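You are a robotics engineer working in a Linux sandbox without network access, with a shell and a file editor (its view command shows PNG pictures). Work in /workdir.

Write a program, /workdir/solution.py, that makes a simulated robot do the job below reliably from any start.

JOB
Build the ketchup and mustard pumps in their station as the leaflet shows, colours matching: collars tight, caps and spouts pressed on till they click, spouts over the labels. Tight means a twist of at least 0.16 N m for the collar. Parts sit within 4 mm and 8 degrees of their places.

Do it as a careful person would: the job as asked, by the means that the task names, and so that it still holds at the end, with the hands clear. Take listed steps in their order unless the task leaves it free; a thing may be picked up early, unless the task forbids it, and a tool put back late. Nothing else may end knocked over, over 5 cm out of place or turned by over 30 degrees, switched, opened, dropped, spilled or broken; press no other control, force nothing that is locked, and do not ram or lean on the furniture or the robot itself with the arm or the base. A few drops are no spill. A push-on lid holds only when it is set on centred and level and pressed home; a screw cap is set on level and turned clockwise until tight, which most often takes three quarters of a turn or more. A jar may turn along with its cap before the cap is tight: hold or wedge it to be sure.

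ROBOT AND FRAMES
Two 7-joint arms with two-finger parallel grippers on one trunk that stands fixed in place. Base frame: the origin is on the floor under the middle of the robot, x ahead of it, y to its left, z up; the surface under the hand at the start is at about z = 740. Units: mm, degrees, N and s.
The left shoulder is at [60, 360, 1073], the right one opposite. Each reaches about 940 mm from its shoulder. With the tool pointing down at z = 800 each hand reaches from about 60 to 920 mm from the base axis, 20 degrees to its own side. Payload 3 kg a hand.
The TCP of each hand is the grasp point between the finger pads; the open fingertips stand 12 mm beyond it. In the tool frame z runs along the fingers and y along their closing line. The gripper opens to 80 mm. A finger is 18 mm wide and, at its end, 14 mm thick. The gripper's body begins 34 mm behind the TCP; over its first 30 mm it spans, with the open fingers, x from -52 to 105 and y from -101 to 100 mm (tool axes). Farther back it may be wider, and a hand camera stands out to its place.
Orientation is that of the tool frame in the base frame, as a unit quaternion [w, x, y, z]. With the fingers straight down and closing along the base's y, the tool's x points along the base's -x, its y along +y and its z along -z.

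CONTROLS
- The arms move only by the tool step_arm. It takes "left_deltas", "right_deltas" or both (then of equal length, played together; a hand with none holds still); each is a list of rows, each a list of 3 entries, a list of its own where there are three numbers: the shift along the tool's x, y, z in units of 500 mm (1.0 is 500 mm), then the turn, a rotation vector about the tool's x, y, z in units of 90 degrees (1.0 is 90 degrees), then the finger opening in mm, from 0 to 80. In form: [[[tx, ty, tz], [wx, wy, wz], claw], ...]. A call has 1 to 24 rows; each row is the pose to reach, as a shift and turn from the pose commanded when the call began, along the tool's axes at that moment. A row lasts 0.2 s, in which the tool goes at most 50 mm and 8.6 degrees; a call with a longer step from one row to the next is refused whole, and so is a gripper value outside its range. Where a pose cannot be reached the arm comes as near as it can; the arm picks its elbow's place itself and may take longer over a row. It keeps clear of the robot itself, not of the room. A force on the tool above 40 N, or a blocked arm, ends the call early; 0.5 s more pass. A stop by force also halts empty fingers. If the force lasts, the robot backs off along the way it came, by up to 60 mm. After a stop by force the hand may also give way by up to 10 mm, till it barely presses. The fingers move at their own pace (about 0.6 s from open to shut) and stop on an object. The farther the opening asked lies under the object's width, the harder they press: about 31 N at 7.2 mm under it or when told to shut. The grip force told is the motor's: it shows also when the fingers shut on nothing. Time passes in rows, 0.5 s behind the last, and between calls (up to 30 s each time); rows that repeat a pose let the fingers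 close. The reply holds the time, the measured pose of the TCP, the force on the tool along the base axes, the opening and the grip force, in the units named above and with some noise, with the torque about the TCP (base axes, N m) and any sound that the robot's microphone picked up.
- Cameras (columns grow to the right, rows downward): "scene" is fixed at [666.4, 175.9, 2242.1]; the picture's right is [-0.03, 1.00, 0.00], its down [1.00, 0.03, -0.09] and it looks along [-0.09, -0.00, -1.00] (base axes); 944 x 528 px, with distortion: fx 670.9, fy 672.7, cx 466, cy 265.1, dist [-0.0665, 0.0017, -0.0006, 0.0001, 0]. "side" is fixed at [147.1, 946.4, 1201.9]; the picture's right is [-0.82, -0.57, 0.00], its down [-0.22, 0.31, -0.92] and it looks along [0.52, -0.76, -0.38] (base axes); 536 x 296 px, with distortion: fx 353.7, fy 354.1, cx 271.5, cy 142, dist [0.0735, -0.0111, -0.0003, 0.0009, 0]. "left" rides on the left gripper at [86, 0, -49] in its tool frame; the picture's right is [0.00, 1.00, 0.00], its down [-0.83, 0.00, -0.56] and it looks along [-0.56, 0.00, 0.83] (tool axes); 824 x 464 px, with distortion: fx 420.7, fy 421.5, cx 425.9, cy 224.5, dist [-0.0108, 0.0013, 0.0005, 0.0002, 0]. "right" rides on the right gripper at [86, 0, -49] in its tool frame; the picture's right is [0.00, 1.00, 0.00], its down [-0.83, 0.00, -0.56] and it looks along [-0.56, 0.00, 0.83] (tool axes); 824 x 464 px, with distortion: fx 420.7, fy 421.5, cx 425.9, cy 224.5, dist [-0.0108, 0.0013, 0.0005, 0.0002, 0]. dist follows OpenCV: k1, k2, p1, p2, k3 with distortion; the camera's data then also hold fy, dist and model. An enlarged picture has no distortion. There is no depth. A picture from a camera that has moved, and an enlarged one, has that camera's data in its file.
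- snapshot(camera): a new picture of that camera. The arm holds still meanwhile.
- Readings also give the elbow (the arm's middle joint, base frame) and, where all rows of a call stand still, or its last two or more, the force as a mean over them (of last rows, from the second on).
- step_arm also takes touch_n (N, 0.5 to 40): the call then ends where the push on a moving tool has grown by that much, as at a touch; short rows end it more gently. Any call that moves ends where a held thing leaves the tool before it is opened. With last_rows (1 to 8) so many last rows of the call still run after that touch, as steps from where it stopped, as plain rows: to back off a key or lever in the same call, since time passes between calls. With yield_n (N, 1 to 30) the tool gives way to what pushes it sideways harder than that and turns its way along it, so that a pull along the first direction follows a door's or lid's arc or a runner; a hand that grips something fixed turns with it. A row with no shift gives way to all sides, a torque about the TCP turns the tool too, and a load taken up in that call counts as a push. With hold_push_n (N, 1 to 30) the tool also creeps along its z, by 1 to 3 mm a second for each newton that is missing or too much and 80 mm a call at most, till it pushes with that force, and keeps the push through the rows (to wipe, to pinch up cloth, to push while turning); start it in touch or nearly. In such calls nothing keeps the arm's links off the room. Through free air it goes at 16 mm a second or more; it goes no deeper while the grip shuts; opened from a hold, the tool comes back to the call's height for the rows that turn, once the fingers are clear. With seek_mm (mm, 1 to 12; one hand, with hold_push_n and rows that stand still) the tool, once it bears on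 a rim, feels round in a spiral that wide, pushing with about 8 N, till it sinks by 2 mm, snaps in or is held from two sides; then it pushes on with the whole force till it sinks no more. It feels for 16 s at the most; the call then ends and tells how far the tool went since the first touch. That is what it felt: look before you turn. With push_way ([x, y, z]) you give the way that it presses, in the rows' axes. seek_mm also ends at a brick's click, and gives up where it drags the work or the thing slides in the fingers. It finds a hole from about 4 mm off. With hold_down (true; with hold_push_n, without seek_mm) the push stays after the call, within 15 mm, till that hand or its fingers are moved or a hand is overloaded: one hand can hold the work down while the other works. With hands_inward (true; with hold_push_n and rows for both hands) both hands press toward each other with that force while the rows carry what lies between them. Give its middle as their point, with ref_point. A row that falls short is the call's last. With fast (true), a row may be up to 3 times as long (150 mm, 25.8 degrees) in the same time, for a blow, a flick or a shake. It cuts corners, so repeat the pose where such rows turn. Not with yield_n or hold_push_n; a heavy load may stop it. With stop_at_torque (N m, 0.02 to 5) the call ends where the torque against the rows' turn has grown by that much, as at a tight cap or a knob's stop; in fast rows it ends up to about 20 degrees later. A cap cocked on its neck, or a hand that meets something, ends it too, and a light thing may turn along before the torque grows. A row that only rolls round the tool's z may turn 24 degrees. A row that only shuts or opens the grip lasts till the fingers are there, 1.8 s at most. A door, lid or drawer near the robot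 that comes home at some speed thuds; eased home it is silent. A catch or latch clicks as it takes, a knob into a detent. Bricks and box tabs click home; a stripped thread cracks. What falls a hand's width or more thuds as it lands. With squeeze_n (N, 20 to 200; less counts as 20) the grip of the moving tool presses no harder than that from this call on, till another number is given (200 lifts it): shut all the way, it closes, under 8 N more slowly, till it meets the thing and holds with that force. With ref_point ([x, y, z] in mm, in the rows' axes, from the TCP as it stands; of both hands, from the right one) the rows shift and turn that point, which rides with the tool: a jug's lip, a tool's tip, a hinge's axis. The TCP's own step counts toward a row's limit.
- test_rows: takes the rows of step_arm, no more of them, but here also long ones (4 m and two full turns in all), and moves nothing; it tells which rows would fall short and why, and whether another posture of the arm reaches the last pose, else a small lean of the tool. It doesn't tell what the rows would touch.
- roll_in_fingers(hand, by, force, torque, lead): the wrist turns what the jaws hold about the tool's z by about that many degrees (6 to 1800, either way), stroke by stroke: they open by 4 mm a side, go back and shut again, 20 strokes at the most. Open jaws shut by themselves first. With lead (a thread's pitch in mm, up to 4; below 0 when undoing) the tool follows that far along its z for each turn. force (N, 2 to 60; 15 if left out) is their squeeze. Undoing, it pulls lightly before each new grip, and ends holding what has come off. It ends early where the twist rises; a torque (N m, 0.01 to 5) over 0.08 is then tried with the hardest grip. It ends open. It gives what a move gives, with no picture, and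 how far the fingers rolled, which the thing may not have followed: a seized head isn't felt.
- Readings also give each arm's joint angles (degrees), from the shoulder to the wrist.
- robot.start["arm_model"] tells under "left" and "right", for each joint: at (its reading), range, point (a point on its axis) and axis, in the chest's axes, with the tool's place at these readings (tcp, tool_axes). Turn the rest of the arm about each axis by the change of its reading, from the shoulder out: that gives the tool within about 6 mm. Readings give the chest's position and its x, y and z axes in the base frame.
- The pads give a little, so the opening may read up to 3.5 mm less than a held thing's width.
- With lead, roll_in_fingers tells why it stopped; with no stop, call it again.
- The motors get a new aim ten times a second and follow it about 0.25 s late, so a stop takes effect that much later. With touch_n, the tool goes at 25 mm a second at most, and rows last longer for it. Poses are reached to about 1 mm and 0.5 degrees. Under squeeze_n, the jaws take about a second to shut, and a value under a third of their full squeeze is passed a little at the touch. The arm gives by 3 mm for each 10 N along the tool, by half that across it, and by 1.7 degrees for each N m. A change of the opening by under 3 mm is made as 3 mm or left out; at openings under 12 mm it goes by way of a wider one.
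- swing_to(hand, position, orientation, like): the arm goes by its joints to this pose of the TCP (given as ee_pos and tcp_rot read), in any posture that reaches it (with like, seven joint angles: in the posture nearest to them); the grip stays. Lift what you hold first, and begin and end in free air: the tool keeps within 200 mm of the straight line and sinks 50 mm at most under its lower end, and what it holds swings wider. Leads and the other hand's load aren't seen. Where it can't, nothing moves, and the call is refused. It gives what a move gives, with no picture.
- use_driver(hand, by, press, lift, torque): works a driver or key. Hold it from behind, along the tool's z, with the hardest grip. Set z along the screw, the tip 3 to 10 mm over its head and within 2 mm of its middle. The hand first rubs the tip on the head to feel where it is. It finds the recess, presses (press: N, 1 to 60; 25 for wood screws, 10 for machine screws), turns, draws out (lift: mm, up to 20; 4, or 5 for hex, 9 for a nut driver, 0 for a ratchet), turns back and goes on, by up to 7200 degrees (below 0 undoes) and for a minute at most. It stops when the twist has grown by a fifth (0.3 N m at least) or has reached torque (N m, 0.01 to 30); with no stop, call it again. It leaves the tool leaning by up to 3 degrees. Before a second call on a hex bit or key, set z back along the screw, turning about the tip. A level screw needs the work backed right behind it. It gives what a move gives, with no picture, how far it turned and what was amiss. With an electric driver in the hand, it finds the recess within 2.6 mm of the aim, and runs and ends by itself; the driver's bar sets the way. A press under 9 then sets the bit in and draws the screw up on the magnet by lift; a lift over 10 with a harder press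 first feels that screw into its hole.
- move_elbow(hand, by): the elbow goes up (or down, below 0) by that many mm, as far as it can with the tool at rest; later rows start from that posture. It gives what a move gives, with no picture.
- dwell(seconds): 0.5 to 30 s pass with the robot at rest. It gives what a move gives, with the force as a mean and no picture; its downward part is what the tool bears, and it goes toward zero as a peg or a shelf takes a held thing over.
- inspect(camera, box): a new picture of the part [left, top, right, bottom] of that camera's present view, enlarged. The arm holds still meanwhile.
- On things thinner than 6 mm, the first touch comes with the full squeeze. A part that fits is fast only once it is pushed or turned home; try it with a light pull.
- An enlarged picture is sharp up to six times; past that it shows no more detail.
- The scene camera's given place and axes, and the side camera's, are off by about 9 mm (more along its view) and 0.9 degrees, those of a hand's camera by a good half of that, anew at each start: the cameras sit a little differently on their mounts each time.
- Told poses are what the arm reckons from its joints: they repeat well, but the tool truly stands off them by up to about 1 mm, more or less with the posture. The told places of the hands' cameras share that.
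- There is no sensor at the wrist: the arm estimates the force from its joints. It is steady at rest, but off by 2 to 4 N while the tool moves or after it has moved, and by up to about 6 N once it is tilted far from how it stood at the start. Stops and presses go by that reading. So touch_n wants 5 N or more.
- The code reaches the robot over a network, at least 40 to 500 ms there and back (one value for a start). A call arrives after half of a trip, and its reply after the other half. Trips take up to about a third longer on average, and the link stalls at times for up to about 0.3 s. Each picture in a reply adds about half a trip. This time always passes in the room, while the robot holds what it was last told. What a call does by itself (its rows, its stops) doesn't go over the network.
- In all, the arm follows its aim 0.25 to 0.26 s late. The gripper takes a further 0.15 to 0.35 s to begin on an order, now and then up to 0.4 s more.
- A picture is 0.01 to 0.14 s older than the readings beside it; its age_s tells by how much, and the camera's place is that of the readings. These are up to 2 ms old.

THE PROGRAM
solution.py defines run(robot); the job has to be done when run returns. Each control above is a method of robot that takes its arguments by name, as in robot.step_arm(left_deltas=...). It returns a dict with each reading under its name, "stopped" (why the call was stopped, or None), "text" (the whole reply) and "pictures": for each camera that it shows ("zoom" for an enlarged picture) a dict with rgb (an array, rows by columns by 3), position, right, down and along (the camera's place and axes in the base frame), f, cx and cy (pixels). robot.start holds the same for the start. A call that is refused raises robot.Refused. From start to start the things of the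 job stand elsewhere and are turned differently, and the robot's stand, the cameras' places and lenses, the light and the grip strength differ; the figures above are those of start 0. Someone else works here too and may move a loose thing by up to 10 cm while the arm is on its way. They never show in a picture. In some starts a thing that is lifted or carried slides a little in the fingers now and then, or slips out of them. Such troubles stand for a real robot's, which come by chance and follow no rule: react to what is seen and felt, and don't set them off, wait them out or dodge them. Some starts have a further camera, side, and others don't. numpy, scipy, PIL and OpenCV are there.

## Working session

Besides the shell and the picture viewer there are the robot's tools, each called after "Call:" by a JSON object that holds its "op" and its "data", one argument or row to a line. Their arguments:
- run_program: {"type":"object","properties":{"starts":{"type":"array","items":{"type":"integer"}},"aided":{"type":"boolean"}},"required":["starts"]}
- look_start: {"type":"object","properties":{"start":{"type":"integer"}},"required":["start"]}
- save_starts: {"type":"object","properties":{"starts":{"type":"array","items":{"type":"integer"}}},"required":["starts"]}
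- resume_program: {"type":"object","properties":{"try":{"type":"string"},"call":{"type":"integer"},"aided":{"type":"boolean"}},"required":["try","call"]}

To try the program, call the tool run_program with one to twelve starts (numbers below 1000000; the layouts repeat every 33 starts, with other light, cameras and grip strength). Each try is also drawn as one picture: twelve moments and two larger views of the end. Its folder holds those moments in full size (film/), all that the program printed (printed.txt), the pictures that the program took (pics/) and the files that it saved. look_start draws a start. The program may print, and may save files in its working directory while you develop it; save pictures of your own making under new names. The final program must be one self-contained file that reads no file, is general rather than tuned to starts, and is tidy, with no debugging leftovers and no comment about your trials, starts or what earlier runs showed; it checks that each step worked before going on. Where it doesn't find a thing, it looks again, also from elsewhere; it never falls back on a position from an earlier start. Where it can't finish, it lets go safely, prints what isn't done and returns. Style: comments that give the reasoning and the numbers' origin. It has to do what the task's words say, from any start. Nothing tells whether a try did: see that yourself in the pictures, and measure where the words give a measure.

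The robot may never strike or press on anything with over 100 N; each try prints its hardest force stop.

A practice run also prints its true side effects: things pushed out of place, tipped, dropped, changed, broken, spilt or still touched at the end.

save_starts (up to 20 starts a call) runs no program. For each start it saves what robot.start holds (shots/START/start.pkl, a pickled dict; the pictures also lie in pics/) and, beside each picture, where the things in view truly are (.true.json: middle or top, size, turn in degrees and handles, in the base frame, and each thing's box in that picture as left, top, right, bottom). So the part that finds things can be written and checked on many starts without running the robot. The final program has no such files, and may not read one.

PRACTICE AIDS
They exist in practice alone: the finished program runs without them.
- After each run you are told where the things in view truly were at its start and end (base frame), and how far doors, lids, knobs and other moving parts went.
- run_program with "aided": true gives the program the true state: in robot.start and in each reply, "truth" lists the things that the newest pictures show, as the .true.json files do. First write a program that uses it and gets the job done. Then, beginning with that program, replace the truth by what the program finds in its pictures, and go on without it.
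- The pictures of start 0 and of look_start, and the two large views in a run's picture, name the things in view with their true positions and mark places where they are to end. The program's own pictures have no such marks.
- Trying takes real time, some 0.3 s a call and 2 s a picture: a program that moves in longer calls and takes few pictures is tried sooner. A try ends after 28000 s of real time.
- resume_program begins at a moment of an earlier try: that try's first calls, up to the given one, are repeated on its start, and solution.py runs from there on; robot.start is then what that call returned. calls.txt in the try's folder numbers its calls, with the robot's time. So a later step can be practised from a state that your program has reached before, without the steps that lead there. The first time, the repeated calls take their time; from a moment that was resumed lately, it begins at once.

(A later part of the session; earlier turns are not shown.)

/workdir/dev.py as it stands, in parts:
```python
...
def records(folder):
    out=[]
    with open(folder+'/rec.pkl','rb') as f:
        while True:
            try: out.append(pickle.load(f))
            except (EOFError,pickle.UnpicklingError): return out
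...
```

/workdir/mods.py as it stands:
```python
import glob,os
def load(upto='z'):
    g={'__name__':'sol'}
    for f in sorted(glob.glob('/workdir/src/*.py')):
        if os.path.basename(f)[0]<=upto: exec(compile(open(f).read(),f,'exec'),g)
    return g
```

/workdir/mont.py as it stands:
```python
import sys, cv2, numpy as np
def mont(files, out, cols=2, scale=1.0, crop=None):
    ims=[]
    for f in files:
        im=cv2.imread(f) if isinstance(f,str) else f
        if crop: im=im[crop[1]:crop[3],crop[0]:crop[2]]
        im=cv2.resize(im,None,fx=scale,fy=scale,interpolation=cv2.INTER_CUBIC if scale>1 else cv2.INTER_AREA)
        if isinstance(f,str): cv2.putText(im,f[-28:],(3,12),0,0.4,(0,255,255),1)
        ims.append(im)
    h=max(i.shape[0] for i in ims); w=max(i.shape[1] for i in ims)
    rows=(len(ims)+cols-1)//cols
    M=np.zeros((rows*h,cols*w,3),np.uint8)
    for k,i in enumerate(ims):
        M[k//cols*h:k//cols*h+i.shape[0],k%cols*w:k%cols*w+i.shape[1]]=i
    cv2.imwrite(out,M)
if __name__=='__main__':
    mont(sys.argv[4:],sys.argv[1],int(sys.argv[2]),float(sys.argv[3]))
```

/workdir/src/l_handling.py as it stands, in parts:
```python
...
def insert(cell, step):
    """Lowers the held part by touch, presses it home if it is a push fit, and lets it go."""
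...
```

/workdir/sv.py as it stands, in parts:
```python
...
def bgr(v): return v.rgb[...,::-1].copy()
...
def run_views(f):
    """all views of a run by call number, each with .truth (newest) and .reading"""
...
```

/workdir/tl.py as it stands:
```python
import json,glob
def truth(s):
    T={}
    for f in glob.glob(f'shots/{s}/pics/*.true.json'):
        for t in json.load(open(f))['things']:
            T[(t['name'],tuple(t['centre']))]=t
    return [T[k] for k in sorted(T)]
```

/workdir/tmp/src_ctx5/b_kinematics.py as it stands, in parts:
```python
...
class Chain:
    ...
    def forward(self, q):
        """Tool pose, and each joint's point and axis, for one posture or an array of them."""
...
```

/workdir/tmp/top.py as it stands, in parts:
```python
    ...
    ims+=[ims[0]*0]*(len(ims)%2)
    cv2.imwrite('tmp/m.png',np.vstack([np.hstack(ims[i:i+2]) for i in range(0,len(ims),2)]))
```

```bash
cd /workdir; cat tmp/o1 tmp/o2; for s in 0 3; do echo == $s; grep -vE "(swing_to|dwell|step_arm|turned|found )" runs/027_start$s/log.txt | cut -c1-260; done
```

```text
0 hem [] t4 | cap r15>down[534. 180.]c1.2 l0>0 c0.0 | spo l6>down[534. 180.]c1.3 r6>H>0 c6.6 t31
2 hem [] t1 | bod r16>down[582.   0.]c1.8 l26>0 c0.8 t14 | bal l12>0 c2.5 | spr l46>45 c2.5 | bal r36>down[582.  60.]c0.2 l0>0 c0.8 | spo l9>down[582. -30.]c0.1 r15>H>0 c6.3 t13
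4 hem [] t3 | bod r56>15 c2.6 | cap l15>15 c2.6
9 hem ['red spout'] t2 | CLEAR red spout before red pump's body l!>down[802.  90.]c4.3 | bod r26>H>0 c6.6 | spo NONE[768. 131. 762.] t43
7 hem ['steel spring'] t3 | CLEAR steel spring before red pump's body l>down[592.  60.]c1.7 | bod r31>H>0 c7.1 t17 | spo l7>H>0 c6.1 t12 | spo r6>H>0 c6.1 t14
12 hem ['steel spring'] t11 | CLEAR steel spring before red pump's body r>down[536. 120.]c1.8 | bod l15>H>15 c6.5 t44 | spo l7>H>0 c6.2 t9
1 hem [] t1 | bod l3>H>15 c6.5 t15 | bod r0>0 c0.9 t8 | spr l32>75 c3.5
3 hem [] t1 | spo l33>down[822. 210.]c2.1 l20>H>0 c6.8 t10
5 hem [] t2 | bal r42>0 c3.3 | plu l9>H>0 c6.7
6 hem ['steel ball'] t3 | CLEAR steel ball before red pump's body l!>down[534. 240.]c1.7
8 hem ['steel ball', 'yellow collar'] t3 | CLEAR yellow collar before red pump's body l>down[642.  30.]c3.1 | bod l30>75 c4.4 t9 | CLEAR steel ball before yellow pump's body l!>down[582.  60.]c2.1 | bod r0>0 c1.0 t8 | spo l8>down[822. 240.]c2.8 l7>down[642.  30.]c2.8 r8>H>0 c6.3 t22
14 hem ['steel spring', 'red cap'] t2 | CLEAR steel spring before red pump's body l>down[582. -30.]c0.7 | CLEAR red cap before red pump's body l>down[642. -30.]c2.1 | spo l6>down[582.   0.]c0.3 r6>H>0 c6.3 t27 | spo r27>H>0 c7.5
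23 hem [] t1 | bod r3>60 c2.9 | spo l7>down[582.  90.]c0.7 l7>down[582.  90.]c0.7 l7>down[582.  90.]c0.7 STUCK t68 | spo r24>H>0 c6.4 t18
10 hem [] t3 | spr l15>H>15 c6.5 t30 | spo l6>H>0 c6.1 t15
11 hem [] t2 | plu l8>H>0 c6.7 t9
13 hem [] t3 | plu r9>H>0 c6.3
16 hem [] t1 | plu l0>H>0 c6.4
17 hem [] t1
22 hem [] t2
== 0
[80 101s] PICK red body left cost 0.5 lean 0 rel 0 [ 0.  17.  16.5] 31 0.8
[84 137s] confirm red body [721.  494.5 840.3] 0.86 moved [-0.2 -0.3 -0.5] ERR [-1.2 -0.5  0.2] tilt 0/0 yaw -90/-90.0
[93 159s] excess 1.7
[95 162s] PLACED red body 
[97 164s] pump red [745.6  69.3 839.5] 0.88 moved [ 0.1  0.4 -0.5] 0.1 ERR [ 0.6  0.3 -0. ] tilt 0/0 yaw 97/97.0
[97 164s] there True
[97 164s] PICK yellow body left cost 2.0 lean 30 rel 30 [ 0.9 17.5 18.2] 31 0.8
[102 177s] confirm yellow body [ 720.4 -195.   839.7] 0.85 moved [ 0.   0.1 -0.2] ERR [-0.1 -0.3  0.8] tilt 0/0 yaw -90/-90.0
[110 196s] excess -1.3
[112 199s] PLACED yellow body 
[114 200s] pump yellow [729.  199.5 839.8] 0.86 moved [ 0.2 -0.4 -0.2] 0.3 ERR [ 1.  -0.5  0.3] tilt 0/0 yaw 98/98.0
[114 200s] there True
[114 200s] PICK steel ball left cost 1.5 lean 6 rel 6 [0.6 0.6 7.5] 14 0.8
[119 207s] confirm steel ball [622.2 297.1 747. ] 0.57 moved [-0.  -0.4  0. ] ERR [-0.   0.2  0. ] tilt 0/0
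[119 207s] PRINT red pump's outlet ball: the steel ball lies otherwise than it seemed from afar
[120 210s] PICK steel ball left cost 1.4 lean 6 rel 6 [-0.6  0.6  7.5] 14 0.8
[124 214s] confirm steel ball [622.2 296.7 747. ] 0.58 moved [-0.3 -0.3  0. ] ERR [-0.3 -0.1  0. ] tilt 0/0
[131 226s] pump red [746.3  69.  839.6] 0.82 moved [ 0.7 -0.3  0.1] 0.0 ERR [1.3 0.  0.1] tilt 0/0 yaw 97/97.0
[131 226s] carried steel ball ERR [-0.1  0.3 -0.4] tilt 0/6
[133 228s] excess -0.3
[135 231s] PLACED steel ball 
[137 232s] there True
[137 232s] PICK steel ball left cost 1.3 lean 0 rel 0 [0.  0.  7.5] 14 0.8
[142 240s] confirm steel ball [ 492.2 -133.2  747. ] 0.63 moved [-0.1 -0.3 -0. ] ERR [-1.2 -0.2 -0. ] tilt 0/0
[142 240s] PRINT yellow pump's outlet ball: the steel ball lies otherwise than it seemed from afar
[143 243s] PICK steel ball left cost 1.3 lean 0 rel 0 [0.  0.  7.5] 14 0.8
[147 247s] confirm steel ball [ 491.8 -133.3  747. ] 0.59 moved [ 0.4 -0.1 -0. ] ERR [-0.8 -0.3  0. ] tilt 0/0
[154 258s] pump yellow [729.  199.8 839.8] 0.8 moved [-0.1  0.3  0. ] 0.0 ERR [ 1.  -0.2  0.3] tilt 0/0 yaw 98/98.0
[154 258s] carried steel ball ERR [-1.1 -0.   0.5] tilt 0/1
[156 260s] excess -0.2
[158 262s] PLACED steel ball 
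[160 264s] there True
[160 264s] PICK red spout left cost 12.1 lean 5 rel 105 [0.  0.  9.8] 30 0.8
[165 291s] confirm red spout [528.6 511.3 768.7] 0.87 moved [-0.8 -0.3 -0.3] ERR [-0.8 -0.3  0.8] tilt 111/111 yaw -74/-74.0
[167 296s] SETDOWN red spout [536.  150.  757.1] 4.2
[193 342s] PRINT red pump's spout: the red spout has to be taken anew
[193 342s] PICK red spout right cost 6.7 lean 7 rel 105 [0.  0.  9.8] 30 0.8
[198 366s] confirm red spout [540.6 144.6 761.6] 0.88 moved [-0.   0.5  0.4] ERR [-0.8 -0.8  0.8] tilt 113/111 yaw 137/137.0
[200 370s] HANDOVER red spout rel 0 [ 0.   0.  24.5]
[208 387s] held red spout 0.88 change [-0.6 -0.   1.3] [-0.1 -0.8  0.3] before ERR [ 0.9 -1.  -0.2] tilt 58/57 yaw -123/-121.0 after ERR [ 0.1 -1.   0.9] tilt 57/57 yaw -122/-121.0
[218 409s] pump red [745.8  68.7 839.6] 0.83 moved [-0.5 -0.3 -0. ] 0.0 ERR [ 0.8 -0.2  0.1] tilt 0/0 yaw 97/97.0
[218 409s] carried red spout ERR [ 2.2 -0.2 -0.1] tilt 0/2 yaw 97/97.0
[221 413s] excess 0.4
[225 420s] PLACED red spout heard: snap
[227 421s] seen  ERR [-1.2  0.3 -1.4] tilt 0/0 yaw 97/98.0
[227 421s] there True
[246 447s] seen ERR [-1.2  0.3 -1.4] tilt 0/0 yaw 97/98.0
[246 447s] PICK yellow spout right cost 6.3 lean 6 rel 105 [0.  0.  9.8] 30 0.8
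[251 462s] confirm yellow spout [549.   39.8 761. ] 0.88 moved [0.4 0.4 0.5] ERR [216.1  76.4 141.9] tilt 112/0 yaw 21/98.0
[253 466s] HANDOVER yellow spout rel 0 [ 0.   0.  24.5]
[261 485s] held yellow spout 0.85 change [-0.7 -0.1  1. ] [-1.6  0.   0.7] before ERR [-158.6  100.8 -202.5] tilt 58/0 yaw -123/98.0 after ERR [-159.6  100.7 -202.2] tilt 58/0 yaw -121/98.0
[274 506s] pump yellow [728.9 199.7 839.8] 0.83 moved [-0.  -0.1 -0.1] 0.1 ERR [ 0.9 -0.2  0.3] tilt 0/0 yaw 98/98.0
[274 506s] carried yellow spout ERR [ -0.3 133.5 -73.3] tilt 0/0 yaw 98/98.0
[277 510s] excess 3.0
[281 517s] PLACED yellow spout heard: snap
[283 518s] seen  ERR [-18.1 131.4  -1.2] tilt 0/0 yaw 98/98.0
[283 518s] there True
[302 543s] seen ERR [-18.1 131.4  -1.2] tilt 0/0 yaw 98/98.0
[303 548s] real 908 s, cpu 125 s, rss 263 MB
== 3
[80 131s] PICK red body left cost 0.4 lean 0 rel 0 [ 0.  17.  15.5] 31 0.8
[84 168s] confirm red body [798.7 463.  840.5] 0.85 moved [-0.5  0.2 -0.4] ERR [-1.1 -1.1  0. ] tilt 1/0 yaw -95/-95.0
[93 192s] excess -0.5
[95 195s] PLACED red body 
[97 196s] pump red [655.5 168.2 839.7] 0.85 moved [ 0.1 -0.8 -0.3] 0.2 ERR [ 0.5 -0.8  0.2] tilt 0/0 yaw -89/-90.0
[97 196s] there True
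[97 196s] PICK yellow body right cost 0.6 lean 0 rel 0 [ 0.  17.  16.5] 31 0.8
[101 205s] confirm yellow body [ 784.6 -288.9  840.4] 0.85 moved [-0.2  0.  -0.1] ERR [-0.8 -0.9  0.1] tilt 0/0 yaw -91/-91.0
[111 230s] excess -0.7
[113 232s] PLACED yellow body 
[115 234s] pump yellow [657.5  36.9 839.9] 0.83 moved [ 0.2 -0.2 -0.1] 0.4 ERR [ 0.5 -0.1  0.4] tilt 0/0 yaw -89/-89.0
[115 234s] there True
[115 234s] PICK steel ball left cost 0.9 lean 6 rel 6 [0.  0.8 7.5] 14 0.8
[121 248s] confirm steel ball [855.3 208.5 747. ] 0.64 moved [ 0.4 -0.1 -0. ] ERR [-0.3 -0.5  0. ] tilt 0/0
[121 248s] PRINT red pump's outlet ball: the steel ball lies otherwise than it seemed from afar
[122 252s] PICK steel ball left cost 0.9 lean 6 rel 6 [-0.8  0.   7.5] 14 0.8
[126 258s] confirm steel ball [855.4 208.4 747. ] 0.64 moved [-0.1 -0.1  0. ] ERR [-0.4 -0.6  0. ] tilt 0/0
[133 276s] pump red [655.8 167.6 839.6] 0.75 moved [ 0.3 -0.7 -0.2] 0.1 ERR [ 0.8 -1.4  0.1] tilt 0/0 yaw -89/-90.0
[133 276s] carried steel ball ERR [-0.1  0.3  0.2] tilt 0/6
[135 279s] excess 0.4
[137 282s] PLACED steel ball 
[139 284s] there True
[139 284s] PICK steel ball right cost 1.1 lean 0 rel 0 [0.  0.  7.5] 14 0.8
[145 298s] confirm steel ball [751.6 -85.5 747. ] 0.58 moved [-0.2  0.   0. ] ERR [ 0.  -1.5 -0. ] tilt 0/0
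[147 303s] PRINT yellow pump's outlet ball: the right hand got no hold of the steel ball
[167 335s] PICK steel ball right cost 1.2 lean 6 rel 6 [0.  0.8 7.5] 14 0.8
[171 349s] confirm steel ball [563.1 -56.5 747. ] 0.64 moved [-0.1  0.1  0. ] ERR [-0.1 -0.5  0. ] tilt 0/0
[171 349s] PRINT yellow pump's outlet ball: the steel ball lies otherwise than it seemed from afar
[173 353s] PICK steel ball right cost 1.2 lean 6 rel 6 [-0.8  0.   7.5] 14 0.8
[177 358s] confirm steel ball [563.2 -56.3 747. ] 0.63 moved [-0.1  0.2  0. ] ERR [-0.2 -0.3  0. ] tilt 0/0
[184 375s] pump yellow [657.9  37.8 839.7] 0.77 moved [ 0.4  0.9 -0.2] 0.4 ERR [ 0.9 -0.2  0.2] tilt 0/0 yaw -88/-88.0
[184 375s] carried steel ball ERR [ 0.2  0.4 -2.4] tilt 0/6
[186 379s] excess 0.5
[188 381s] PLACED steel ball 
[190 383s] there True
[190 383s] PICK red spout left cost 13.4 lean 31 rel 60 [ 9.2 -0.   8.7] 30 0.8
[194 394s] confirm red spout [711.  563.6 755.4] 0.8 moved [0.  1.1 0.2] ERR [0.2 1.9 0.1] tilt 92/94 yaw -111/-137.0
[196 400s] SETDOWN red spout [822.  240.  765.3] 3.8
[224 461s] PRINT red pump's spout: the red spout has to be taken anew
[224 461s] PICK red spout left cost 6.2 lean 7 rel 120 [0.  0.  9.8] 30 0.8
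[228 473s] confirm red spout [821.1 232.3 762. ] 0.86 moved [0.4 0.6 0.3] ERR [-0.6  1.3  0.1] tilt 112/111 yaw -136/-135.0
[230 479s] HANDOVER red spout rel 0 [ 0.   0.  24.5]
[238 498s] held red spout 0.89 change [1.  0.1 0.9] [-0.3 -0.9 -0.4] before ERR [ 0.2 -0.2  0.2] tilt 64/63 yaw 131/130.0 after ERR [1.2 0.1 0.8] tilt 63/63 yaw 130/130.0
[260 531s] pump red [656.2 168.7 839.4] 0.8 moved [ 0.4  1.1 -0.2] 0.2 ERR [ 1.2 -0.3 -0.1] tilt 0/0 yaw -90/-90.0
[260 531s] carried red spout ERR [ 0.6  2.7 -0.1] tilt 0/0 yaw -90/-93.0
[263 537s] excess 3.5
[264 544s] excess after seek 2.7
[268 553s] PLACED red spout heard: snap
[270 554s] seen  ERR [ 1.7 -1.7 -1.6] tilt 0/0 yaw -90/-95.0
[270 554s] there True
[290 590s] seen ERR [ 1.7 -1.7 -1.6] tilt 0/0 yaw -90/-95.0
[290 590s] PICK yellow spout right cost 6.2 lean 7 rel 105 [0.  0.  9.8] 30 0.8
[294 604s] confirm yellow spout [ 632.3 -298.6  769.4] 0.87 moved [ 0.3 -0.1  0.4] ERR [-332.5  389.2   69. ] tilt 112/0 yaw -135/-95.0
[296 610s] HANDOVER yellow spout rel 0 [ 0.   0.  24.5]
[305 635s] held yellow spout 0.88 change [-0.4  0.  -0.5] [-0.2 -0.1 -0. ] before ERR [ -18.   -80.6 -213.9] tilt 58/0 yaw -123/-95.0 after ERR [ -18.3  -80.6 -214.4] tilt 58/0 yaw -123/-95.0
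[314 656s] pump yellow [657.5  36.4 839.5] 0.83 moved [-0.4 -1.3 -0.2] 0.1 ERR [ 0.5 -1.6  0. ] tilt 0/0 yaw -88/-88.0
[314 656s] carried yellow spout ERR [ -0.7 134.3 -74.7] tilt 0/0 yaw -88/-95.0
[317 662s] excess 11.4
[318 668s] excess after seek 1.4
[322 676s] PLACED yellow spout heard: snap
[324 678s] seen  ERR [   3.  -135.2   -1.5] tilt 0/0 yaw -88/-95.0
[324 678s] there True
[343 714s] seen ERR [   3.  -135.2   -1.5] tilt 0/0 yaw -88/-95.0
[344 720s] real 1082 s, cpu 84 s, rss 257 MB
```

```bash
cd /workdir && for s in 6 10; do echo == $s; grep -vE "(swing_to|dwell|step_arm|turned|found )" runs/027_start$s/log.txt | cut -c1-260 | tail -n +12; done; grep -E "^\[(14[4-8]) " runs/027_start3/log.txt | cut -c1-250
```

```text
== 6
[115 186s] there True
[115 186s] PICK steel ball left cost 0.9 lean 0 rel 0 [0.  0.  7.5] 14 0.8
[119 193s] confirm steel ball [704.8 641.4 747. ] 0.55 moved [0.6 0.4 0. ] ERR [ 0.9 -0.8 -0. ] tilt 0/0
[119 193s] PRINT red pump's outlet ball: the steel ball lies otherwise than it seemed from afar
[122 197s] PICK steel ball left cost 0.9 lean 0 rel 0 [0.  0.  7.5] 14 0.8
[126 201s] confirm steel ball [705.  641.6 747. ] 0.55 moved [0.1 0.3 0. ] ERR [ 1.  -0.5 -0. ] tilt 0/0
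[134 216s] pump red [669.4 201.5 839.3] 0.8 moved [ 0.8 -1.1 -0.2] 0.5 ERR [ 0.4 -0.5 -0.2] tilt 0/0 yaw -91/-91.0
[134 216s] carried steel ball ERR [-0.2 -0.8  0.1] tilt 0/1
[136 218s] excess 0.4
[138 220s] PLACED steel ball 
[140 221s] there True
[140 221s] PICK steel ball right cost 1.2 lean 0 rel 0 [0.  0.  7.5] 14 0.8
[144 227s] confirm steel ball [ 466.9 -221.8  747. ] 0.61 moved [0.4 0.2 0. ] ERR [0.1 0.2 0. ] tilt 0/0
[146 230s] PRINT yellow pump's outlet ball: the right hand got no hold of the steel ball
[168 261s] PICK steel ball left cost 1.1 lean 6 rel 6 [-0.7  0.4  7.5] 14 0.8
[173 274s] confirm steel ball [543.9   1.2 747. ] 0.57 moved [ 0.1  0.3 -0. ] ERR [ 0.8 -0.3 -0.1] tilt 0/0
[173 274s] PRINT yellow pump's outlet ball: the steel ball lies otherwise than it seemed from afar
[174 276s] PICK steel ball left cost 1.1 lean 0 rel 0 [0.  0.  7.5] 14 0.8
[178 281s] confirm steel ball [543.8   1.6 747. ] 0.53 moved [-0.4  0.3 -0. ] ERR [ 0.4 -0.   0. ] tilt 0/0
[185 296s] pump yellow [668.1  69.4 839.3] 0.8 moved [ 0.6 -0.9 -0.1] 0.2 ERR [ 0.1 -0.6 -0.2] tilt 0/0 yaw -91/-91.0
[185 296s] carried steel ball ERR [ 1.3 -0.6  0.3] tilt 0/1
[187 299s] excess 0.2
[189 301s] PLACED steel ball 
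[191 302s] there True
[191 302s] PICK red spout left cost 6.2 lean 8 rel 120 [3.5 0.  7.8] 30 0.8
[196 316s] confirm red spout [559.8 559.5 768.2] 0.88 moved [-0.4  0.2  0.2] ERR [-0.4  0.   1.6] tilt 113/111 yaw 147/150.0
[198 320s] HANDOVER red spout rel 15 [ 1.7  2.9 25.7]
[206 335s] held red spout 0.87 change [-0.6  0.2 -1.3] [-1.7  2.6  0.5] before ERR [-1.3  0.   1.1] tilt 71/70 yaw 134/132.0 after ERR [-1.3  0.5 -0. ] tilt 70/70 yaw 130/132.0
[215 357s] pump red [669.6 201.4 839.2] 0.84 moved [ 0.2 -0.1 -0.1] 0.2 ERR [ 0.6 -0.6 -0.3] tilt 0/0 yaw -91/-91.0
[215 357s] carried red spout ERR [2.1 3.8 3. ] tilt 0/2 yaw -91/-100.0
[218 362s] excess 0.5
[222 368s] PLACED red spout heard: snap
[224 370s] seen  ERR [ 0.1 -5.3 -1.9] tilt 0/0 yaw -91/-100.0
[224 370s] there True
[244 398s] seen ERR [ 0.1 -5.3 -1.9] tilt 0/0 yaw -91/-100.0
[244 398s] PICK yellow spout right cost 6.1 lean 7 rel 105 [0.  0.  9.8] 30 0.8
[248 407s] confirm yellow spout [ 659.9 -317.8  761.1] 0.86 moved [0.4 0.2 0.5] ERR [-536.9 -134.8   57.5] tilt 112/0 yaw -65/-100.0
[250 412s] HANDOVER yellow spout rel 0 [ 0.   0.  24.5]
[259 438s] held yellow spout 0.88 change [ 0.4  0.  -0.1] [-0.8 -2.   1. ] before ERR [  -3.5  -66.4 -247.4] tilt 58/0 yaw -123/-100.0 after ERR [  -3.6  -66.5 -248.3] tilt 56/0 yaw -120/-100.0
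[268 454s] pump yellow [667.4  69.3 839.1] 0.82 moved [-0.6 -0.2 -0.2] 0.0 ERR [-0.6 -0.8 -0.4] tilt 0/0 yaw -91/-91.0
[268 454s] carried yellow spout ERR [  0.6 136.9 -72.4] tilt 0/0 yaw -91/-100.0
[271 458s] excess 11.4
[272 461s] excess after seek 2.5
[276 468s] PLACED yellow spout heard: snap
[278 469s] seen  ERR [  -2.  -137.6   -1.9] tilt 0/0 yaw -91/-100.0
[278 469s] there True
[297 496s] seen ERR [  -2.  -137.6   -1.9] tilt 0/0 yaw -91/-100.0
[298 502s] real 847 s, cpu 89 s, rss 281 MB
== 10
[114 188s] there True
[114 188s] PICK steel ball left cost 0.9 lean 0 rel 0 [0.  0.  7.5] 14 0.8
[120 198s] confirm steel ball [511.5 271.6 747. ] 0.59 moved [-0.1  0.4  0. ] ERR [ 0.5  0.6 -0. ] tilt 0/0
[127 212s] pump red [709.1  65.7 839.4] 0.79 moved [-0.8  0.2 -0.2] 0.2 ERR [-0.9  0.7 -0.1] tilt 0/0 yaw -179/-179.0
[127 212s] carried steel ball ERR [-1.3  0.4 -0.1] tilt 0/1
[129 214s] excess 0.1
[131 217s] PLACED steel ball 
[133 218s] there True
[133 218s] PICK steel ball right cost 1.2 lean 0 rel 0 [0.  0.  7.5] 14 0.8
[137 224s] confirm steel ball [ 558.3 -308.6  755. ] 0.49 moved [-0.7 -0.  -0. ] ERR [-0.3  0.4  0. ] tilt 0/0
[146 242s] pump yellow [578.   63.3 839.8] 0.75 moved [ 0.5 -1.1 -0.2] 0.3 ERR [ 0.  -0.7  0.3] tilt 0/0 yaw -179/-179.0
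[146 242s] carried steel ball ERR [-0.6  0.3 -0.2] tilt 0/3
[148 244s] excess 0.0
[150 246s] PLACED steel ball 
[152 247s] there True
[152 247s] PICK red spout left cost 6.1 lean 6 rel 105 [0.  0.  9.8] 30 0.8
[158 262s] confirm red spout [555.9 469.1 769.7] 0.86 moved [-0.8  0.9 -0.2] ERR [0.6 0.5 0.3] tilt 112/111 yaw -2/-2.0
[160 266s] HANDOVER red spout rel 0 [ 0.   0.  24.5]
[168 282s] held red spout 0.88 change [-0.4 -0.  -0.2] [ 0.4 -1.3  0.3] before ERR [1.2 0.6 0.1] tilt 58/57 yaw 123/121.0 after ERR [ 0.7  0.5 -0.2] tilt 57/57 yaw 122/121.0
[177 298s] pump red [710.   65.8 839.1] 0.82 moved [ 0.9  0.2 -0.2] 0.3 ERR [ 0.   0.8 -0.4] tilt 0/0 yaw -179/-179.0
[177 298s] carried red spout ERR [-0.2  0.7  0.6] tilt 0/1 yaw -179/-179.0
[180 302s] excess 11.8
[181 309s] excess after seek 1.9
[185 316s] PLACED red spout heard: snap
[187 317s] seen  ERR [-1.4 -2.7 -1.8] tilt 0/0 yaw -179/-179.0
[187 317s] there True
[207 345s] seen ERR [-1.4 -2.7 -1.8] tilt 0/0 yaw -179/-179.0
[207 345s] PICK yellow spout right cost 6.2 lean 8 rel 105 [0.  0.  9.8] 30 0.8
[212 362s] confirm yellow spout [ 474.5 -155.   761.4] 0.87 moved [-0.  -0.2 -0. ] ERR [-324.1 -205.4   65.3] tilt 113/0 yaw -97/-179.0
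[214 366s] HANDOVER yellow spout rel 0 [ 0.   0.  24.5]
[222 388s] held yellow spout 0.87 change [ 0.3 -0.1 -0.2] [ 0.2 -1.1  0.1] before ERR [ -90.8   18.3 -214.4] tilt 58/0 yaw -123/-179.0 after ERR [ -90.6   18.2 -214.8] tilt 57/0 yaw -122/-179.0
[238 399s] PRINT yellow pump's spout: the left arm finds no way
[249 399s] PRINT yellow pump's spout: the left arm finds no way
[260 399s] PRINT yellow pump's spout: the left arm finds no way
[271 399s] PRINT yellow pump's spout: the left arm finds no way
[271 399s] real 708 s, cpu 76 s, rss 273 MB
[144 298s] right dwell [751.2 -85.  809.8] F [-1.8  0.7 -0.2] M [  0. -13.  -5.] gap 23.0 
[145 298s] confirm steel ball [751.6 -85.5 747. ] 0.58 moved [-0.2  0.   0. ] ERR [ 0.  -1.5 -0. ] tilt 0/0
[146 302s] right step_arm [751.3 -84.6 789.3] F [ 0.4 -1.  -0.4] M [ 9. 13. -7.] gap 23.0 stopped in row 7 (right hand): the force on the tool changed by as much as was asked; the commanded pose now lies on the row's line, as far along as the tool go
[147 303s] right step_arm [752.6 -86.  789.1] F [ 0.5 -0.3  0.6] M [11.  4. -7.] gap 23.0 stopped in row 3 (right hand): the force on the tool changed by as much as was asked; the commanded pose now lies on the row's line, as far along as the tool go
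[147 303s] PRINT yellow pump's outlet ball: the right hand got no hold of the steel ball
[148 305s] right step_arm [753.3 -86.9 868.1] F [-0.7 -0.8 -1. ] M [21.  7. -2.] gap 23.0 
```

View /workdir/runs/027_start10/film.png

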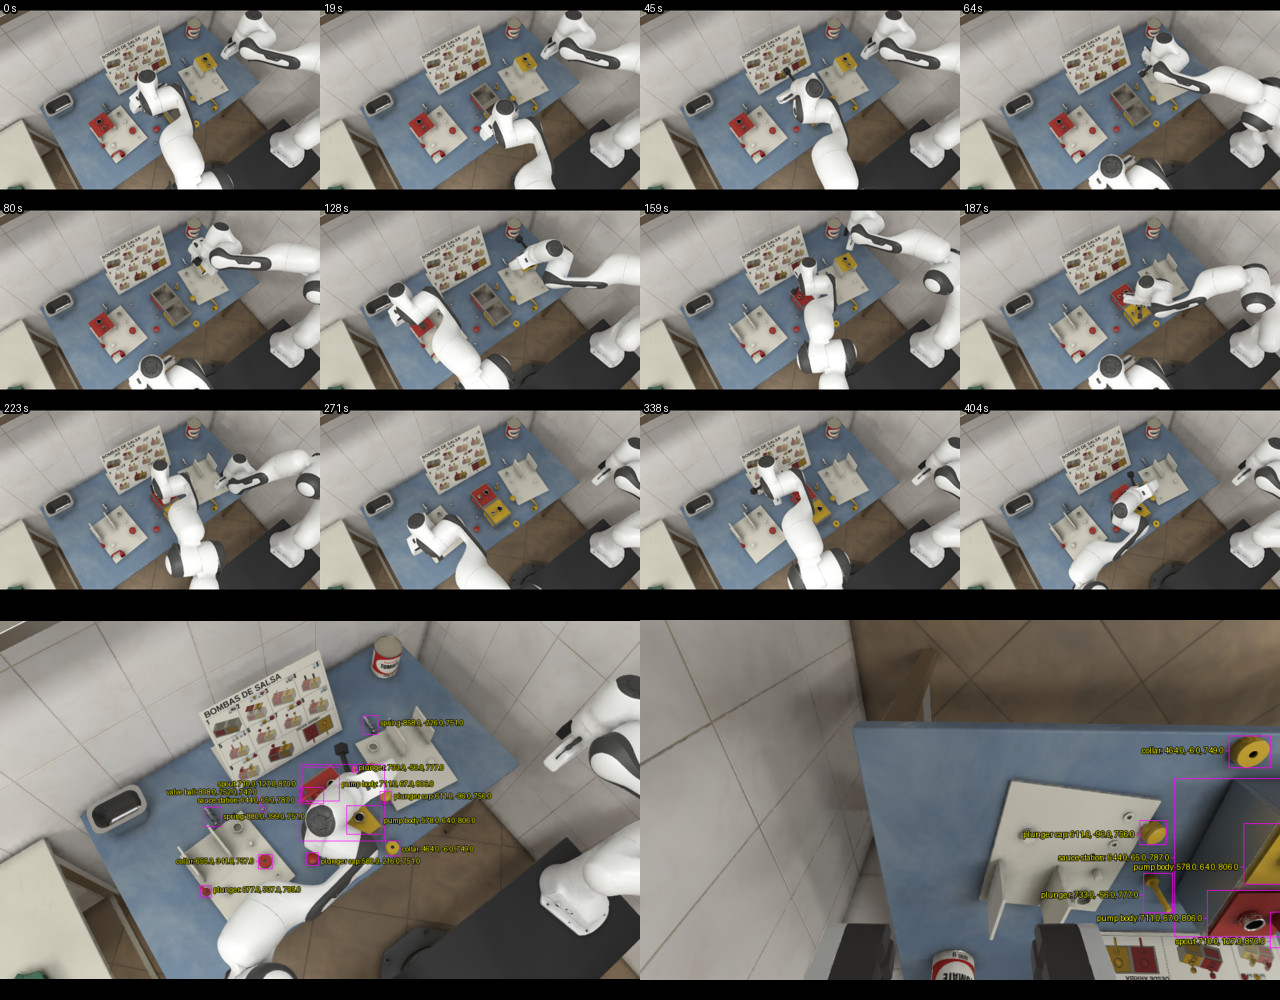

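```bash
cd /workdir && grep -n -A18 -E "^\[222 388s\] held" runs/027_start10/log.txt | cut -c1-300; python - <<'E'
import dev,numpy as np
np.set_printoptions(precision=0,suppress=True,linewidth=170)
R=dev.records('runs/027_start10')
for k in range(215,240):
    n,kw,r=R[k]
    if n=='swing_to': print(k,kw['hand'],np.array(kw['position']),np.array(kw['like']), 'REF' if isinstance(r,str) else np.array(r[kw['hand']+'_joint angles']))
    elif 'left_joint angles' in r: print(k,n,np.array(r['left_joint angles']),np.array(r['right_joint angles']))
E
grep -c refused runs/027*/log.txt runs/026*/log.txt
```

```text
230:[222 388s] held yellow spout 0.87 change [ 0.3 -0.1 -0.2] [ 0.2 -1.1  0.1] before ERR [ -90.8   18.3 -214.4] tilt 58/0 yaw -123/-179.0 after ERR [ -90.6   18.2 -214.8] tilt 57/0 yaw -122/-179.0
231-[223 391s] left step_arm [ 615.5   10.4 1048.2] F [-0.2 -1.3  1.4] M [20. 28.  7.] gap 37.2 
232-[224 392s] left step_arm [ 615.6   10.4 1048.2] F [ 0.1 -0.9  0.2] M [ 3. 19. 21.] gap 29.1 
233-[225 393s] right step_arm [ 619.9   -0.  1040.1] F [-0.1 -0.5  1. ] M [17. 20. -4.] gap 37.2 
234-[226 395s] right step_arm [ 580.4 -102.2 1108. ] F [-0.9  0.6  2. ] M [ -3. -10.   0.] gap 37.2 
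235-[227 399s] right swing_to [ 339.7 -400.7 1119.5] F [-0.3  0.9  0.8] M [-19.  -9.   2.] gap 37.2 
236-refused swing_to it found no way there; nothing moved
237-refused swing_to it found no way there; nothing moved
238-refused swing_to it found no way there; nothing moved
239-refused swing_to it found no way there; nothing moved
240-refused swing_to it found no way there; nothing moved
241-refused swing_to it found no way there; nothing moved
242-refused swing_to it found no way there; nothing moved
243-refused swing_to it found no way there; nothing moved
244-refused swing_to it found no way there; nothing moved
245-refused swing_to it found no way there; nothing moved
246-refused swing_to it found no way there; nothing moved
247-[238 399s] PRINT yellow pump's spout: the left arm finds no way
248-refused swing_to it found no way there; nothing moved
215 step_arm [ -4. -52.  -4. 155.  -3.  77.  -5.] [ 141.   31. -122.  140.   39.   59.   86.]
216 right [ 620.    0. 1040.] [  87.   25.  -65.  119.  104.   51. -149.] [  85.   22.  -62.  119.  102.   49. -149.]
217 left [ 575.  114. 1117.] [ -72.   72.   97.  135.  -60.   25. -141.] [ -72.   71.   97.  135.  -59.   24. -141.]
218 step_arm [ -59.   67.   88.  128.  -64.   17. -136.] [  85.   22.  -62.  119.  102.   49. -149.]
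219 dwell [ -59.   67.   88.  128.  -64.   17. -136.] [  85.   22.  -62.  119.  102.   49. -149.]
221 dwell [ -59.   67.   88.  128.  -64.   17. -136.] [  85.   22.  -62.  119.  102.   49. -149.]
223 step_arm [ -48.   65.   81.  121.  -68.   13. -131.] [  85.   22.  -62.  119.  102.   49. -149.]
224 step_arm [ -48.   65.   81.  121.  -68.   13. -131.] [  85.   22.  -62.  119.  102.   49. -149.]
225 step_arm [ -48.   65.   81.  121.  -68.   13. -131.] [  85.   22.  -62.  119.  103.   49. -149.]
226 step_arm [ -48.   65.   81.  121.  -68.   13. -131.] [  87.  -15.  -63.  133.   69.   29. -141.]
227 right [ 340. -400. 1120.] [ -3. -52.  -4. 155.  -3.  77.  -5.] [ -3. -52.  -4. 155.  -4.  77.  -5.]
228 left [ 578.   96. 1040.] [-80. -56.  86. 110.  56.  82.  82.] REF
229 left [ 578.   96. 1040.] [-84. -75.  77. 108.  71.  97.  76.] REF
230 left [ 578.   96. 1040.] [-80. -37.  95. 112.  40.  70.  91.] REF
231 left [ 578.   96. 1130.] [-78. -40.  86. 103.  40.  83.  91.] REF
232 left [ 578.   96. 1130.] [-83. -58.  77. 101.  56.  95.  82.] REF
233 left [ 578.   96. 1130.] [-78. -40.  86. 103.  40.  83.  91.] REF
234 left [ 578.   96. 1130.] [-83. -58.  77. 101.  56.  95.  82.] REF
235 left [ 578.   96. 1130.] [-78. -40.  86. 103.  40.  83.  91.] REF
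236 left [ 578.   96. 1130.] [-83. -58.  77. 101.  56.  95.  82.] REF
237 left [ 578.   96. 1130.] [-78. -40.  86. 103.  40.  83.  91.] REF
238 left [ 578.   96. 1130.] [-83. -58.  77. 101.  56.  95.  82.] REF
239 left [ 578.   96. 1040.] [-80. -56.  86. 110.  56.  82.  82.] REF
runs/027_start0/log.txt:3
runs/027_start10/log.txt:44
runs/027_start3/log.txt:12
runs/027_start6/log.txt:0
runs/026_start10/log.txt:2
runs/026_start11/log.txt:0
runs/026_start6/log.txt:0
```

```bash
cd /workdir && cat sv.py; cat tmp/grab.py; cat rp.py; grep -A26 -E "^\[198 320s\] HANDOVER" runs/027_start6/log.txt | cut -c1-220
```

```text
import mods,dev,numpy as np,cv2,pickle,time,sys
from mont import mont
import tl
G=mods.load(); globals().update({k:v for k,v in G.items() if not k.startswith('__')})
np.set_printoptions(precision=1,suppress=True,linewidth=170); cv2.setNumThreads(1)
def toolof(r,h): return pose(Rotation.from_quat(np.roll(r[h+'_tcp_rot'],-1)).as_matrix(),r[h+'_ee_pos'])
def folder(s):
    import glob; return [f for f in sorted(glob.glob(f'runs/*_start{s}')) if f.split('/')[1][:3] in SURVEYS][-1]
SURVEYS=['024','025']
def views(s,cal=True):
    rec=dev.records(folder(s)); cell=Cell(SimpleNamespace(start=rec[0][2])); out=[]; A={a.side:a for a in cell.arms}
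    if cal:
        for a,c in zip(cell.arms,pickle.load(open(f'tmp/cal{s}.pkl','rb'))): a.camera,a.offsets=c
    for n,k,r in rec:
        if isinstance(r,str): continue
        if 'left_ee_pos' in r: cell.reading=r
        if n=='snapshot' and k['camera']!='scene':
            a=A[k['camera']]; out.append(View(dev.unpack(r)['pictures'][a.side],a,fingers(a.gap).at(a.tool)))
    return out
def bgr(v): return v.rgb[...,::-1].copy()
def ortho(v,z,x=(380,1100),y=(-760,860),res=2,img=None):
    H=v.P@np.array([[0,res,x[0]],[res,0,y[0]],[0,0,z],[0,0,1]])
    return cv2.warpPerspective(bgr(v) if img is None else img,H,(int((y[1]-y[0])/res),int((x[1]-x[0])/res)),flags=cv2.INTER_LINEAR|cv2.WARP_INVERSE_MAP)
def overlay(v,kind,T,shade=None,size=110,zoom=2,known=Solid()):
    pts,_=outline(v,kind.shown.at(T),1.5); c=v.project(apply(T,kind.shown.skin(5).mean(0)))[0]
    ext=max(np.ptp(v.project(pts)[0],axis=0).max()*1.25,40) if len(pts) else 60; k=size*zoom/ext
    M=np.array([[k,0,size*zoom/2-k*c[0]],[0,k,size*zoom/2-k*c[1]]])
    src=bgr(v) if shade is None else cv2.cvtColor(v.shade(shade,T[:3,3]),cv2.COLOR_GRAY2BGR)
    im=cv2.warpAffine(src,M,(size*zoom,)*2,flags=cv2.INTER_CUBIC)
    if len(pts):
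        hid=known.hides(v.eye,pts,-0.5)|v.hands.hides(v.eye,pts,1.5)
        for p,h in zip(v.project(pts)[0]@M[:,:2].T+M[:,2],hid): cv2.circle(im,(int(p[0]*8),int(p[1]*8)),6,(255,0,255) if h else (0,255,0),-1,cv2.LINE_AA,3)
    return im
def seeing(V,c,b=20): return sorted([v for v in V if v.covers(v.project(c)[0],b) and not v.hands.hides(v.eye,c[None],5)[0]],key=lambda v:v.project(c)[1])
def run_views(f):
    """all views of a run by call number, each with .truth (newest) and .reading"""
    rec=dev.records(f); cell=Cell(SimpleNamespace(start=rec[0][2])); out={}; A={a.side:a for a in cell.arms}; tr=[]
    for a,c in zip(cell.arms,pickle.load(open(f+'/cal.pkl','rb'))): a.camera,a.offsets=c
    for i,(n,k,r) in enumerate(rec):
        if isinstance(r,str): continue
        if 'left_ee_pos' in r: cell.reading=r
        if n=='snapshot' and k['camera']!='scene':
            a=A[k['camera']]; v=out[i]=View(dev.unpack(r)['pictures'][a.side],a,fingers(a.gap).at(a.tool)+a.other.solid()); v.truth=r.get('truth',[]); v.reading=cell.reading
    return out
def crop(v,c,half=16,n=128):
    p,d=v.project(np.array(c,float)); k=n/(2*half*v.K[0,0]/d); M=np.array([[k,0,n/2-k*p[0]],[0,k,n/2-k*p[1]]])
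    return cv2.warpAffine(bgr(v),M,(n,n),flags=cv2.INTER_CUBIC),M
def dots(im,M,v,pts,col=(0,255,0)):
    for p in v.project(pts)[0]@M[:,:2].T+M[:,2]: cv2.circle(im,(int(p[0]*8),int(p[1]*8)),6,col,-1,cv2.LINE_AA,3)
    return im
import sys; sys.path.insert(0,'.')
import rp,dev,pickle,numpy as np
f=sys.argv[1]; g=rp.load(f); out=[]
o=g['calibrate']
def cal(arms,views):
    o(arms,views); pickle.dump([(a.camera,a.offsets) for a in arms],open(f+'/cal.pkl','wb')); raise dev.End('cal')
g['calibrate']=cal; rp.play(g,f)
"""Replays a recorded run through ITS OWN solution.py; hooks can grab state. run(folder, hooks={name:fn(orig)->new}, upto)"""
import dev,numpy as np,cv2,re,pickle,os
cv2.setNumThreads(1); np.set_printoptions(precision=1,suppress=True,linewidth=170)
def load(folder):
    g={'__name__':'sol'}; exec(compile(open(folder+'/solution.py').read(),'sol','exec'),g); g['log']=lambda *a:None; g['truth']=lambda *a:''; g['print']=lambda *a:None; return g
def play(g,folder,upto=10**9):
    try: g['_run'](dev.Replay(folder,upto))
    except dev.End as e: print(e)
[198 320s] HANDOVER red spout rel 15 [ 1.7  2.9 25.7]
[199 324s] left step_arm [ 552.2  564.2 1040. ] F [ 1.   0.3 -1.7] M [16.  3.  4.] gap 29.1 
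[200 328s] left swing_to [ 620.7    0.7 1039.7] F [ 2.6 -2.3 -0.3] M [ 28.  17. -25.] gap 29.1 
[201 332s] right swing_to [ 581.3 -130.8 1093.6] F [ 1.8 -3.4  0.9] M [-24.  19.  19.] gap 22.9 
[202 333s] right step_arm [ 598.2  -64.3 1062.4] F [ 1.4 -2.8  0.9] M [-18.  21.  11.] gap 39.0 
[203 334s] right dwell [ 598.1  -64.5 1062.4] F [ 1.4 -2.5  1. ] M [-20.  20.  12.] gap 39.0 
[205 335s] left dwell [ 621.     0.5 1040.1] F [ 3.  -2.  -0.3] M [ 28.   8. -37.] gap 29.1 
[206 335s] held red spout 0.87 change [-0.6  0.2 -1.3] [-1.7  2.6  0.5] before ERR [-1.3  0.   1.1] tilt 71/70 yaw 134/132.0 after ERR [-1.3  0.5 -0. ] tilt 70/70 yaw 130/132.0
[207 338s] right step_arm [ 611.2  -13.8 1043.1] F [ 2.  -1.8  0.8] M [-28.  27.  23.] gap 39.0 
[208 344s] right step_arm [ 611.1  -13.5 1043. ] F [ 2.5 -2.4 -0.9] M [-26.  18.  33.] gap 30.7 
[209 345s] left step_arm [ 621.     2.1 1041.2] F [3.3 0.1 2.7] M [ 31.  24. -25.] gap 37.7 
[210 346s] left step_arm [ 590.8  116.9 1090.5] F [ 2.9 -2.4 -0.9] M [ 25.   6. -30.] gap 38.0 
[211 349s] left swing_to [ 339.9  400.9 1120.4] F [ 1.9 -0.9 -1.8] M [12. 10.  3.] gap 38.0 
[212 354s] right swing_to [ 568.2  137.1 1038. ] F [-0.9 -0.5 -0.3] M [ 1. -1. -4.] gap 28.9 
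[213 356s] right step_arm [630.5 206.1 942.2] F [-0.3 -0.6  1.6] M [ 7. -1.  2.] gap 28.9 
[214 357s] right dwell [630.4 206.2 941.8] F [-0.3 -0.4  1.9] M [ 7. -1.  6.] gap 28.9 
[215 357s] pump red [669.6 201.4 839.2] 0.84 moved [ 0.2 -0.1 -0.1] 0.2 ERR [ 0.6 -0.6 -0.3] tilt 0/0 yaw -91/-91.0
[215 357s] carried red spout ERR [2.1 3.8 3. ] tilt 0/2 yaw -91/-100.0
[216 358s] right step_arm [639.6 200.3 892.5] F [ 0.  -0.2  2.1] M [-2. 12. -5.] gap 28.9 
[217 360s] right step_arm [638.9 201.1 868.9] F [ 0.6 -0.4  2.7] M [19. 27. -2.] gap 28.9 stopped in row 1 (right hand): the force on the tool changed by as much as was asked; the commanded pose now lies on the row's lin
[218 362s] right step_arm [639.2 201.6 868.7] F [ 0.1 -0.1  3.7] M [14. 11.  1.] gap 28.9 stopped in row 1 (right hand): the force on the tool changed by as much as was asked; the commanded pose now lies on the row's lin
[218 362s] excess 0.5
[219 364s] right step_arm [639.2 201.6 867. ] F [-5.8 -7.2 30.4] M [-2. 28.  7.] gap 28.9  heard: snap
[220 367s] right step_arm [639.5 201.9 867. ] F [-0.1  0.2  1.1] M [-1.  8.  4.] gap 37.7 
[221 368s] right step_arm [625.9 208.  901. ] F [ 0.5 -0.4 -0.7] M [ 4. 23.  4.] gap 37.7 
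[222 368s] right step_arm [627.5 209.1 920.4] F [ 0.5 -1.   0.6] M [ 0. 13.  5.] gap 37.7 
[222 368s] PLACED red spout heard: snap
```

```bash
cd /workdir && cat > tmp/sw.py <<'E'
import sys; sys.path.insert(0,'.')
from sv import *
import glob
rows=[]
for f in sorted(glob.glob('runs/02[4-9]_start*')):
    try: R=dev.records(f)
    except Exception: continue
    if not R or 'arm_model' not in R[0][2]: continue
    C={s:Chain(R[0][2],s) for s in('left','right')}; cur=R[0][2]
    for n,k,r in R:
        if n=='swing_to' and 'like' in k:
            h=k['hand']; a=np.radians(cur[h+'_joint angles']); ref=isinstance(r,str); b=np.radians(k['like'] if ref else r[h+'_joint angles'])
            P=C[h].forward(np.linspace(a,b,30))[0][:,:3,3]; d=P[-1]-P[0]; t=np.clip((P-P[0])@d/(d@d+1e-9),0,1)
            dev_=np.linalg.norm(P-P[0]-t[:,None]*d,axis=1).max(); sink=min(P[0,2],P[-1,2])-P[:,2].min()
            rows.append((ref,dev_,sink,np.degrees(np.abs(a-b).max()),0 if ref else r['time']-cur['time'],0 if ref else np.abs(np.degrees(b)-k['like']).max()))
        if not isinstance(r,str) and 'left_ee_pos' in r: cur=r
A=np.array(rows); ok=A[A[:,0]==0]; no=A[A[:,0]==1]
print(len(ok),len(no)); print('accepted beyond'); print(ok[(ok[:,1]>190)|(ok[:,2]>45)][:40,1:]); print('refused'); print(np.unique(no[:,1:4].round(),axis=0)); print('like err',np.percentile(ok[:,5],[50,90,99,100]))
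E
python tmp/sw.py
```

```text
1106 61
accepted beyond
[[ 53.1  52.9  78.7   3.2   0.3]
 [269.7   0.  187.8   5.3   0.4]
 [298.1 295.6 139.3   4.9   0.3]
 [154.5 121.3 161.8   5.4   0.8]
 [ 52.7  52.5  78.6   3.2   0.4]
 [ 50.2  49.3 197.1   6.3   0.8]
 [ 53.4  53.2  78.6   3.2   0.2]
 [ 47.   46.1 194.8   6.6   2.9]
 [ 53.   52.7  78.2   3.2   0.2]
 [ 52.1  51.4  62.9   4.4   0.5]
 [ 54.5  54.1  79.6   3.2   0.2]
 [ 58.5  57.6  77.5   4.2   2.1]
 [ 47.2  47.   66.4   2.8   0.7]
 [ 63.2  62.7  67.    2.8   2.9]
 [ 63.8  63.   67.2   2.8   2.9]
 [ 70.8  64.5 154.8   4.5   0.7]
 [261.9 260.1 156.3   5.6   3.6]
 [111.   70.6 194.5   6.3   1.3]
 [261.  259.1 156.8   5.2   2.7]
 [147.2 115.7 164.4   5.2   0.9]
 [ 59.6  58.4  60.2   2.7   1.9]
 [169.2 142.3 143.9   5.    4.4]
 [292.4 290.8 135.6   7.1   0.9]
 [ 69.   67.3  72.7   4.1   3.4]
 [ 88.4  47.   67.6   8.5   1.6]
 [150.8 145.1 119.1   4.7   6.5]
 [134.1 126.5 144.9   5.4   0.3]
 [118.7  92.8 189.   10.1   0.7]
 [282.7   0.  116.7   4.7   0.8]
 [ 47.7  46.6 246.1   6.9   3.7]
 [ 65.8  51.1  88.8   4.4   0.2]
 [150.8 142.4 105.7   4.    2.5]
 [ 46.8  45.5  97.9   5.    2. ]
 [248.6 246.7 170.3   6.7   5.9]
 [111.6 107.8  63.4   2.8   1.7]]
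refused
[[115.   0. 222.]
 [123.   0. 222.]
 [125. 119. 167.]
 [127.   0. 213.]
 [148. 117. 165.]
 [155. 123. 161.]
 [161.   0. 207.]
 [161.   2. 213.]
 [167. 141. 171.]
 [185.   0. 123.]
 [186.   0. 131.]
 [219.   0. 128.]
 [220.   0. 124.]
 [220.   0. 125.]
 [225.   0. 140.]]
like err [ 0.8  3.1 10.8 13.6]
```

```bash
cd /workdir && for s in 0 3 6 10; do python tmp/grab.py runs/027_start$s > /dev/null & if [ $s = 3 ]; then wait; fi; done; wait; cat > tmp/a.py <<'E'
import sys; sys.path.insert(0,'.')
from sv import *
ims=[]
for s,ks in (6,(205,206,215,224,268)),(3,(260,314)),(10,(177,)),(0,(218,)):
    V=run_views(f'runs/027_start{s}')
    for k in ks:
        if k in V: im=bgr(V[k]); cv2.putText(im,f'{s}:{k}',(10,30),0,1,(0,255,0),2); ims.append(cv2.resize(im,None,fx=.6,fy=.6,interpolation=cv2.INTER_AREA))
        else: print('no',s,k)
while len(ims)%3: ims.append(ims[0]*0)
cv2.imwrite('tmp/m.png',np.vstack([np.hstack(ims[i:i+3]) for i in range(0,len(ims),3)]))
E
python tmp/a.py
```

```text
no 6 205
```

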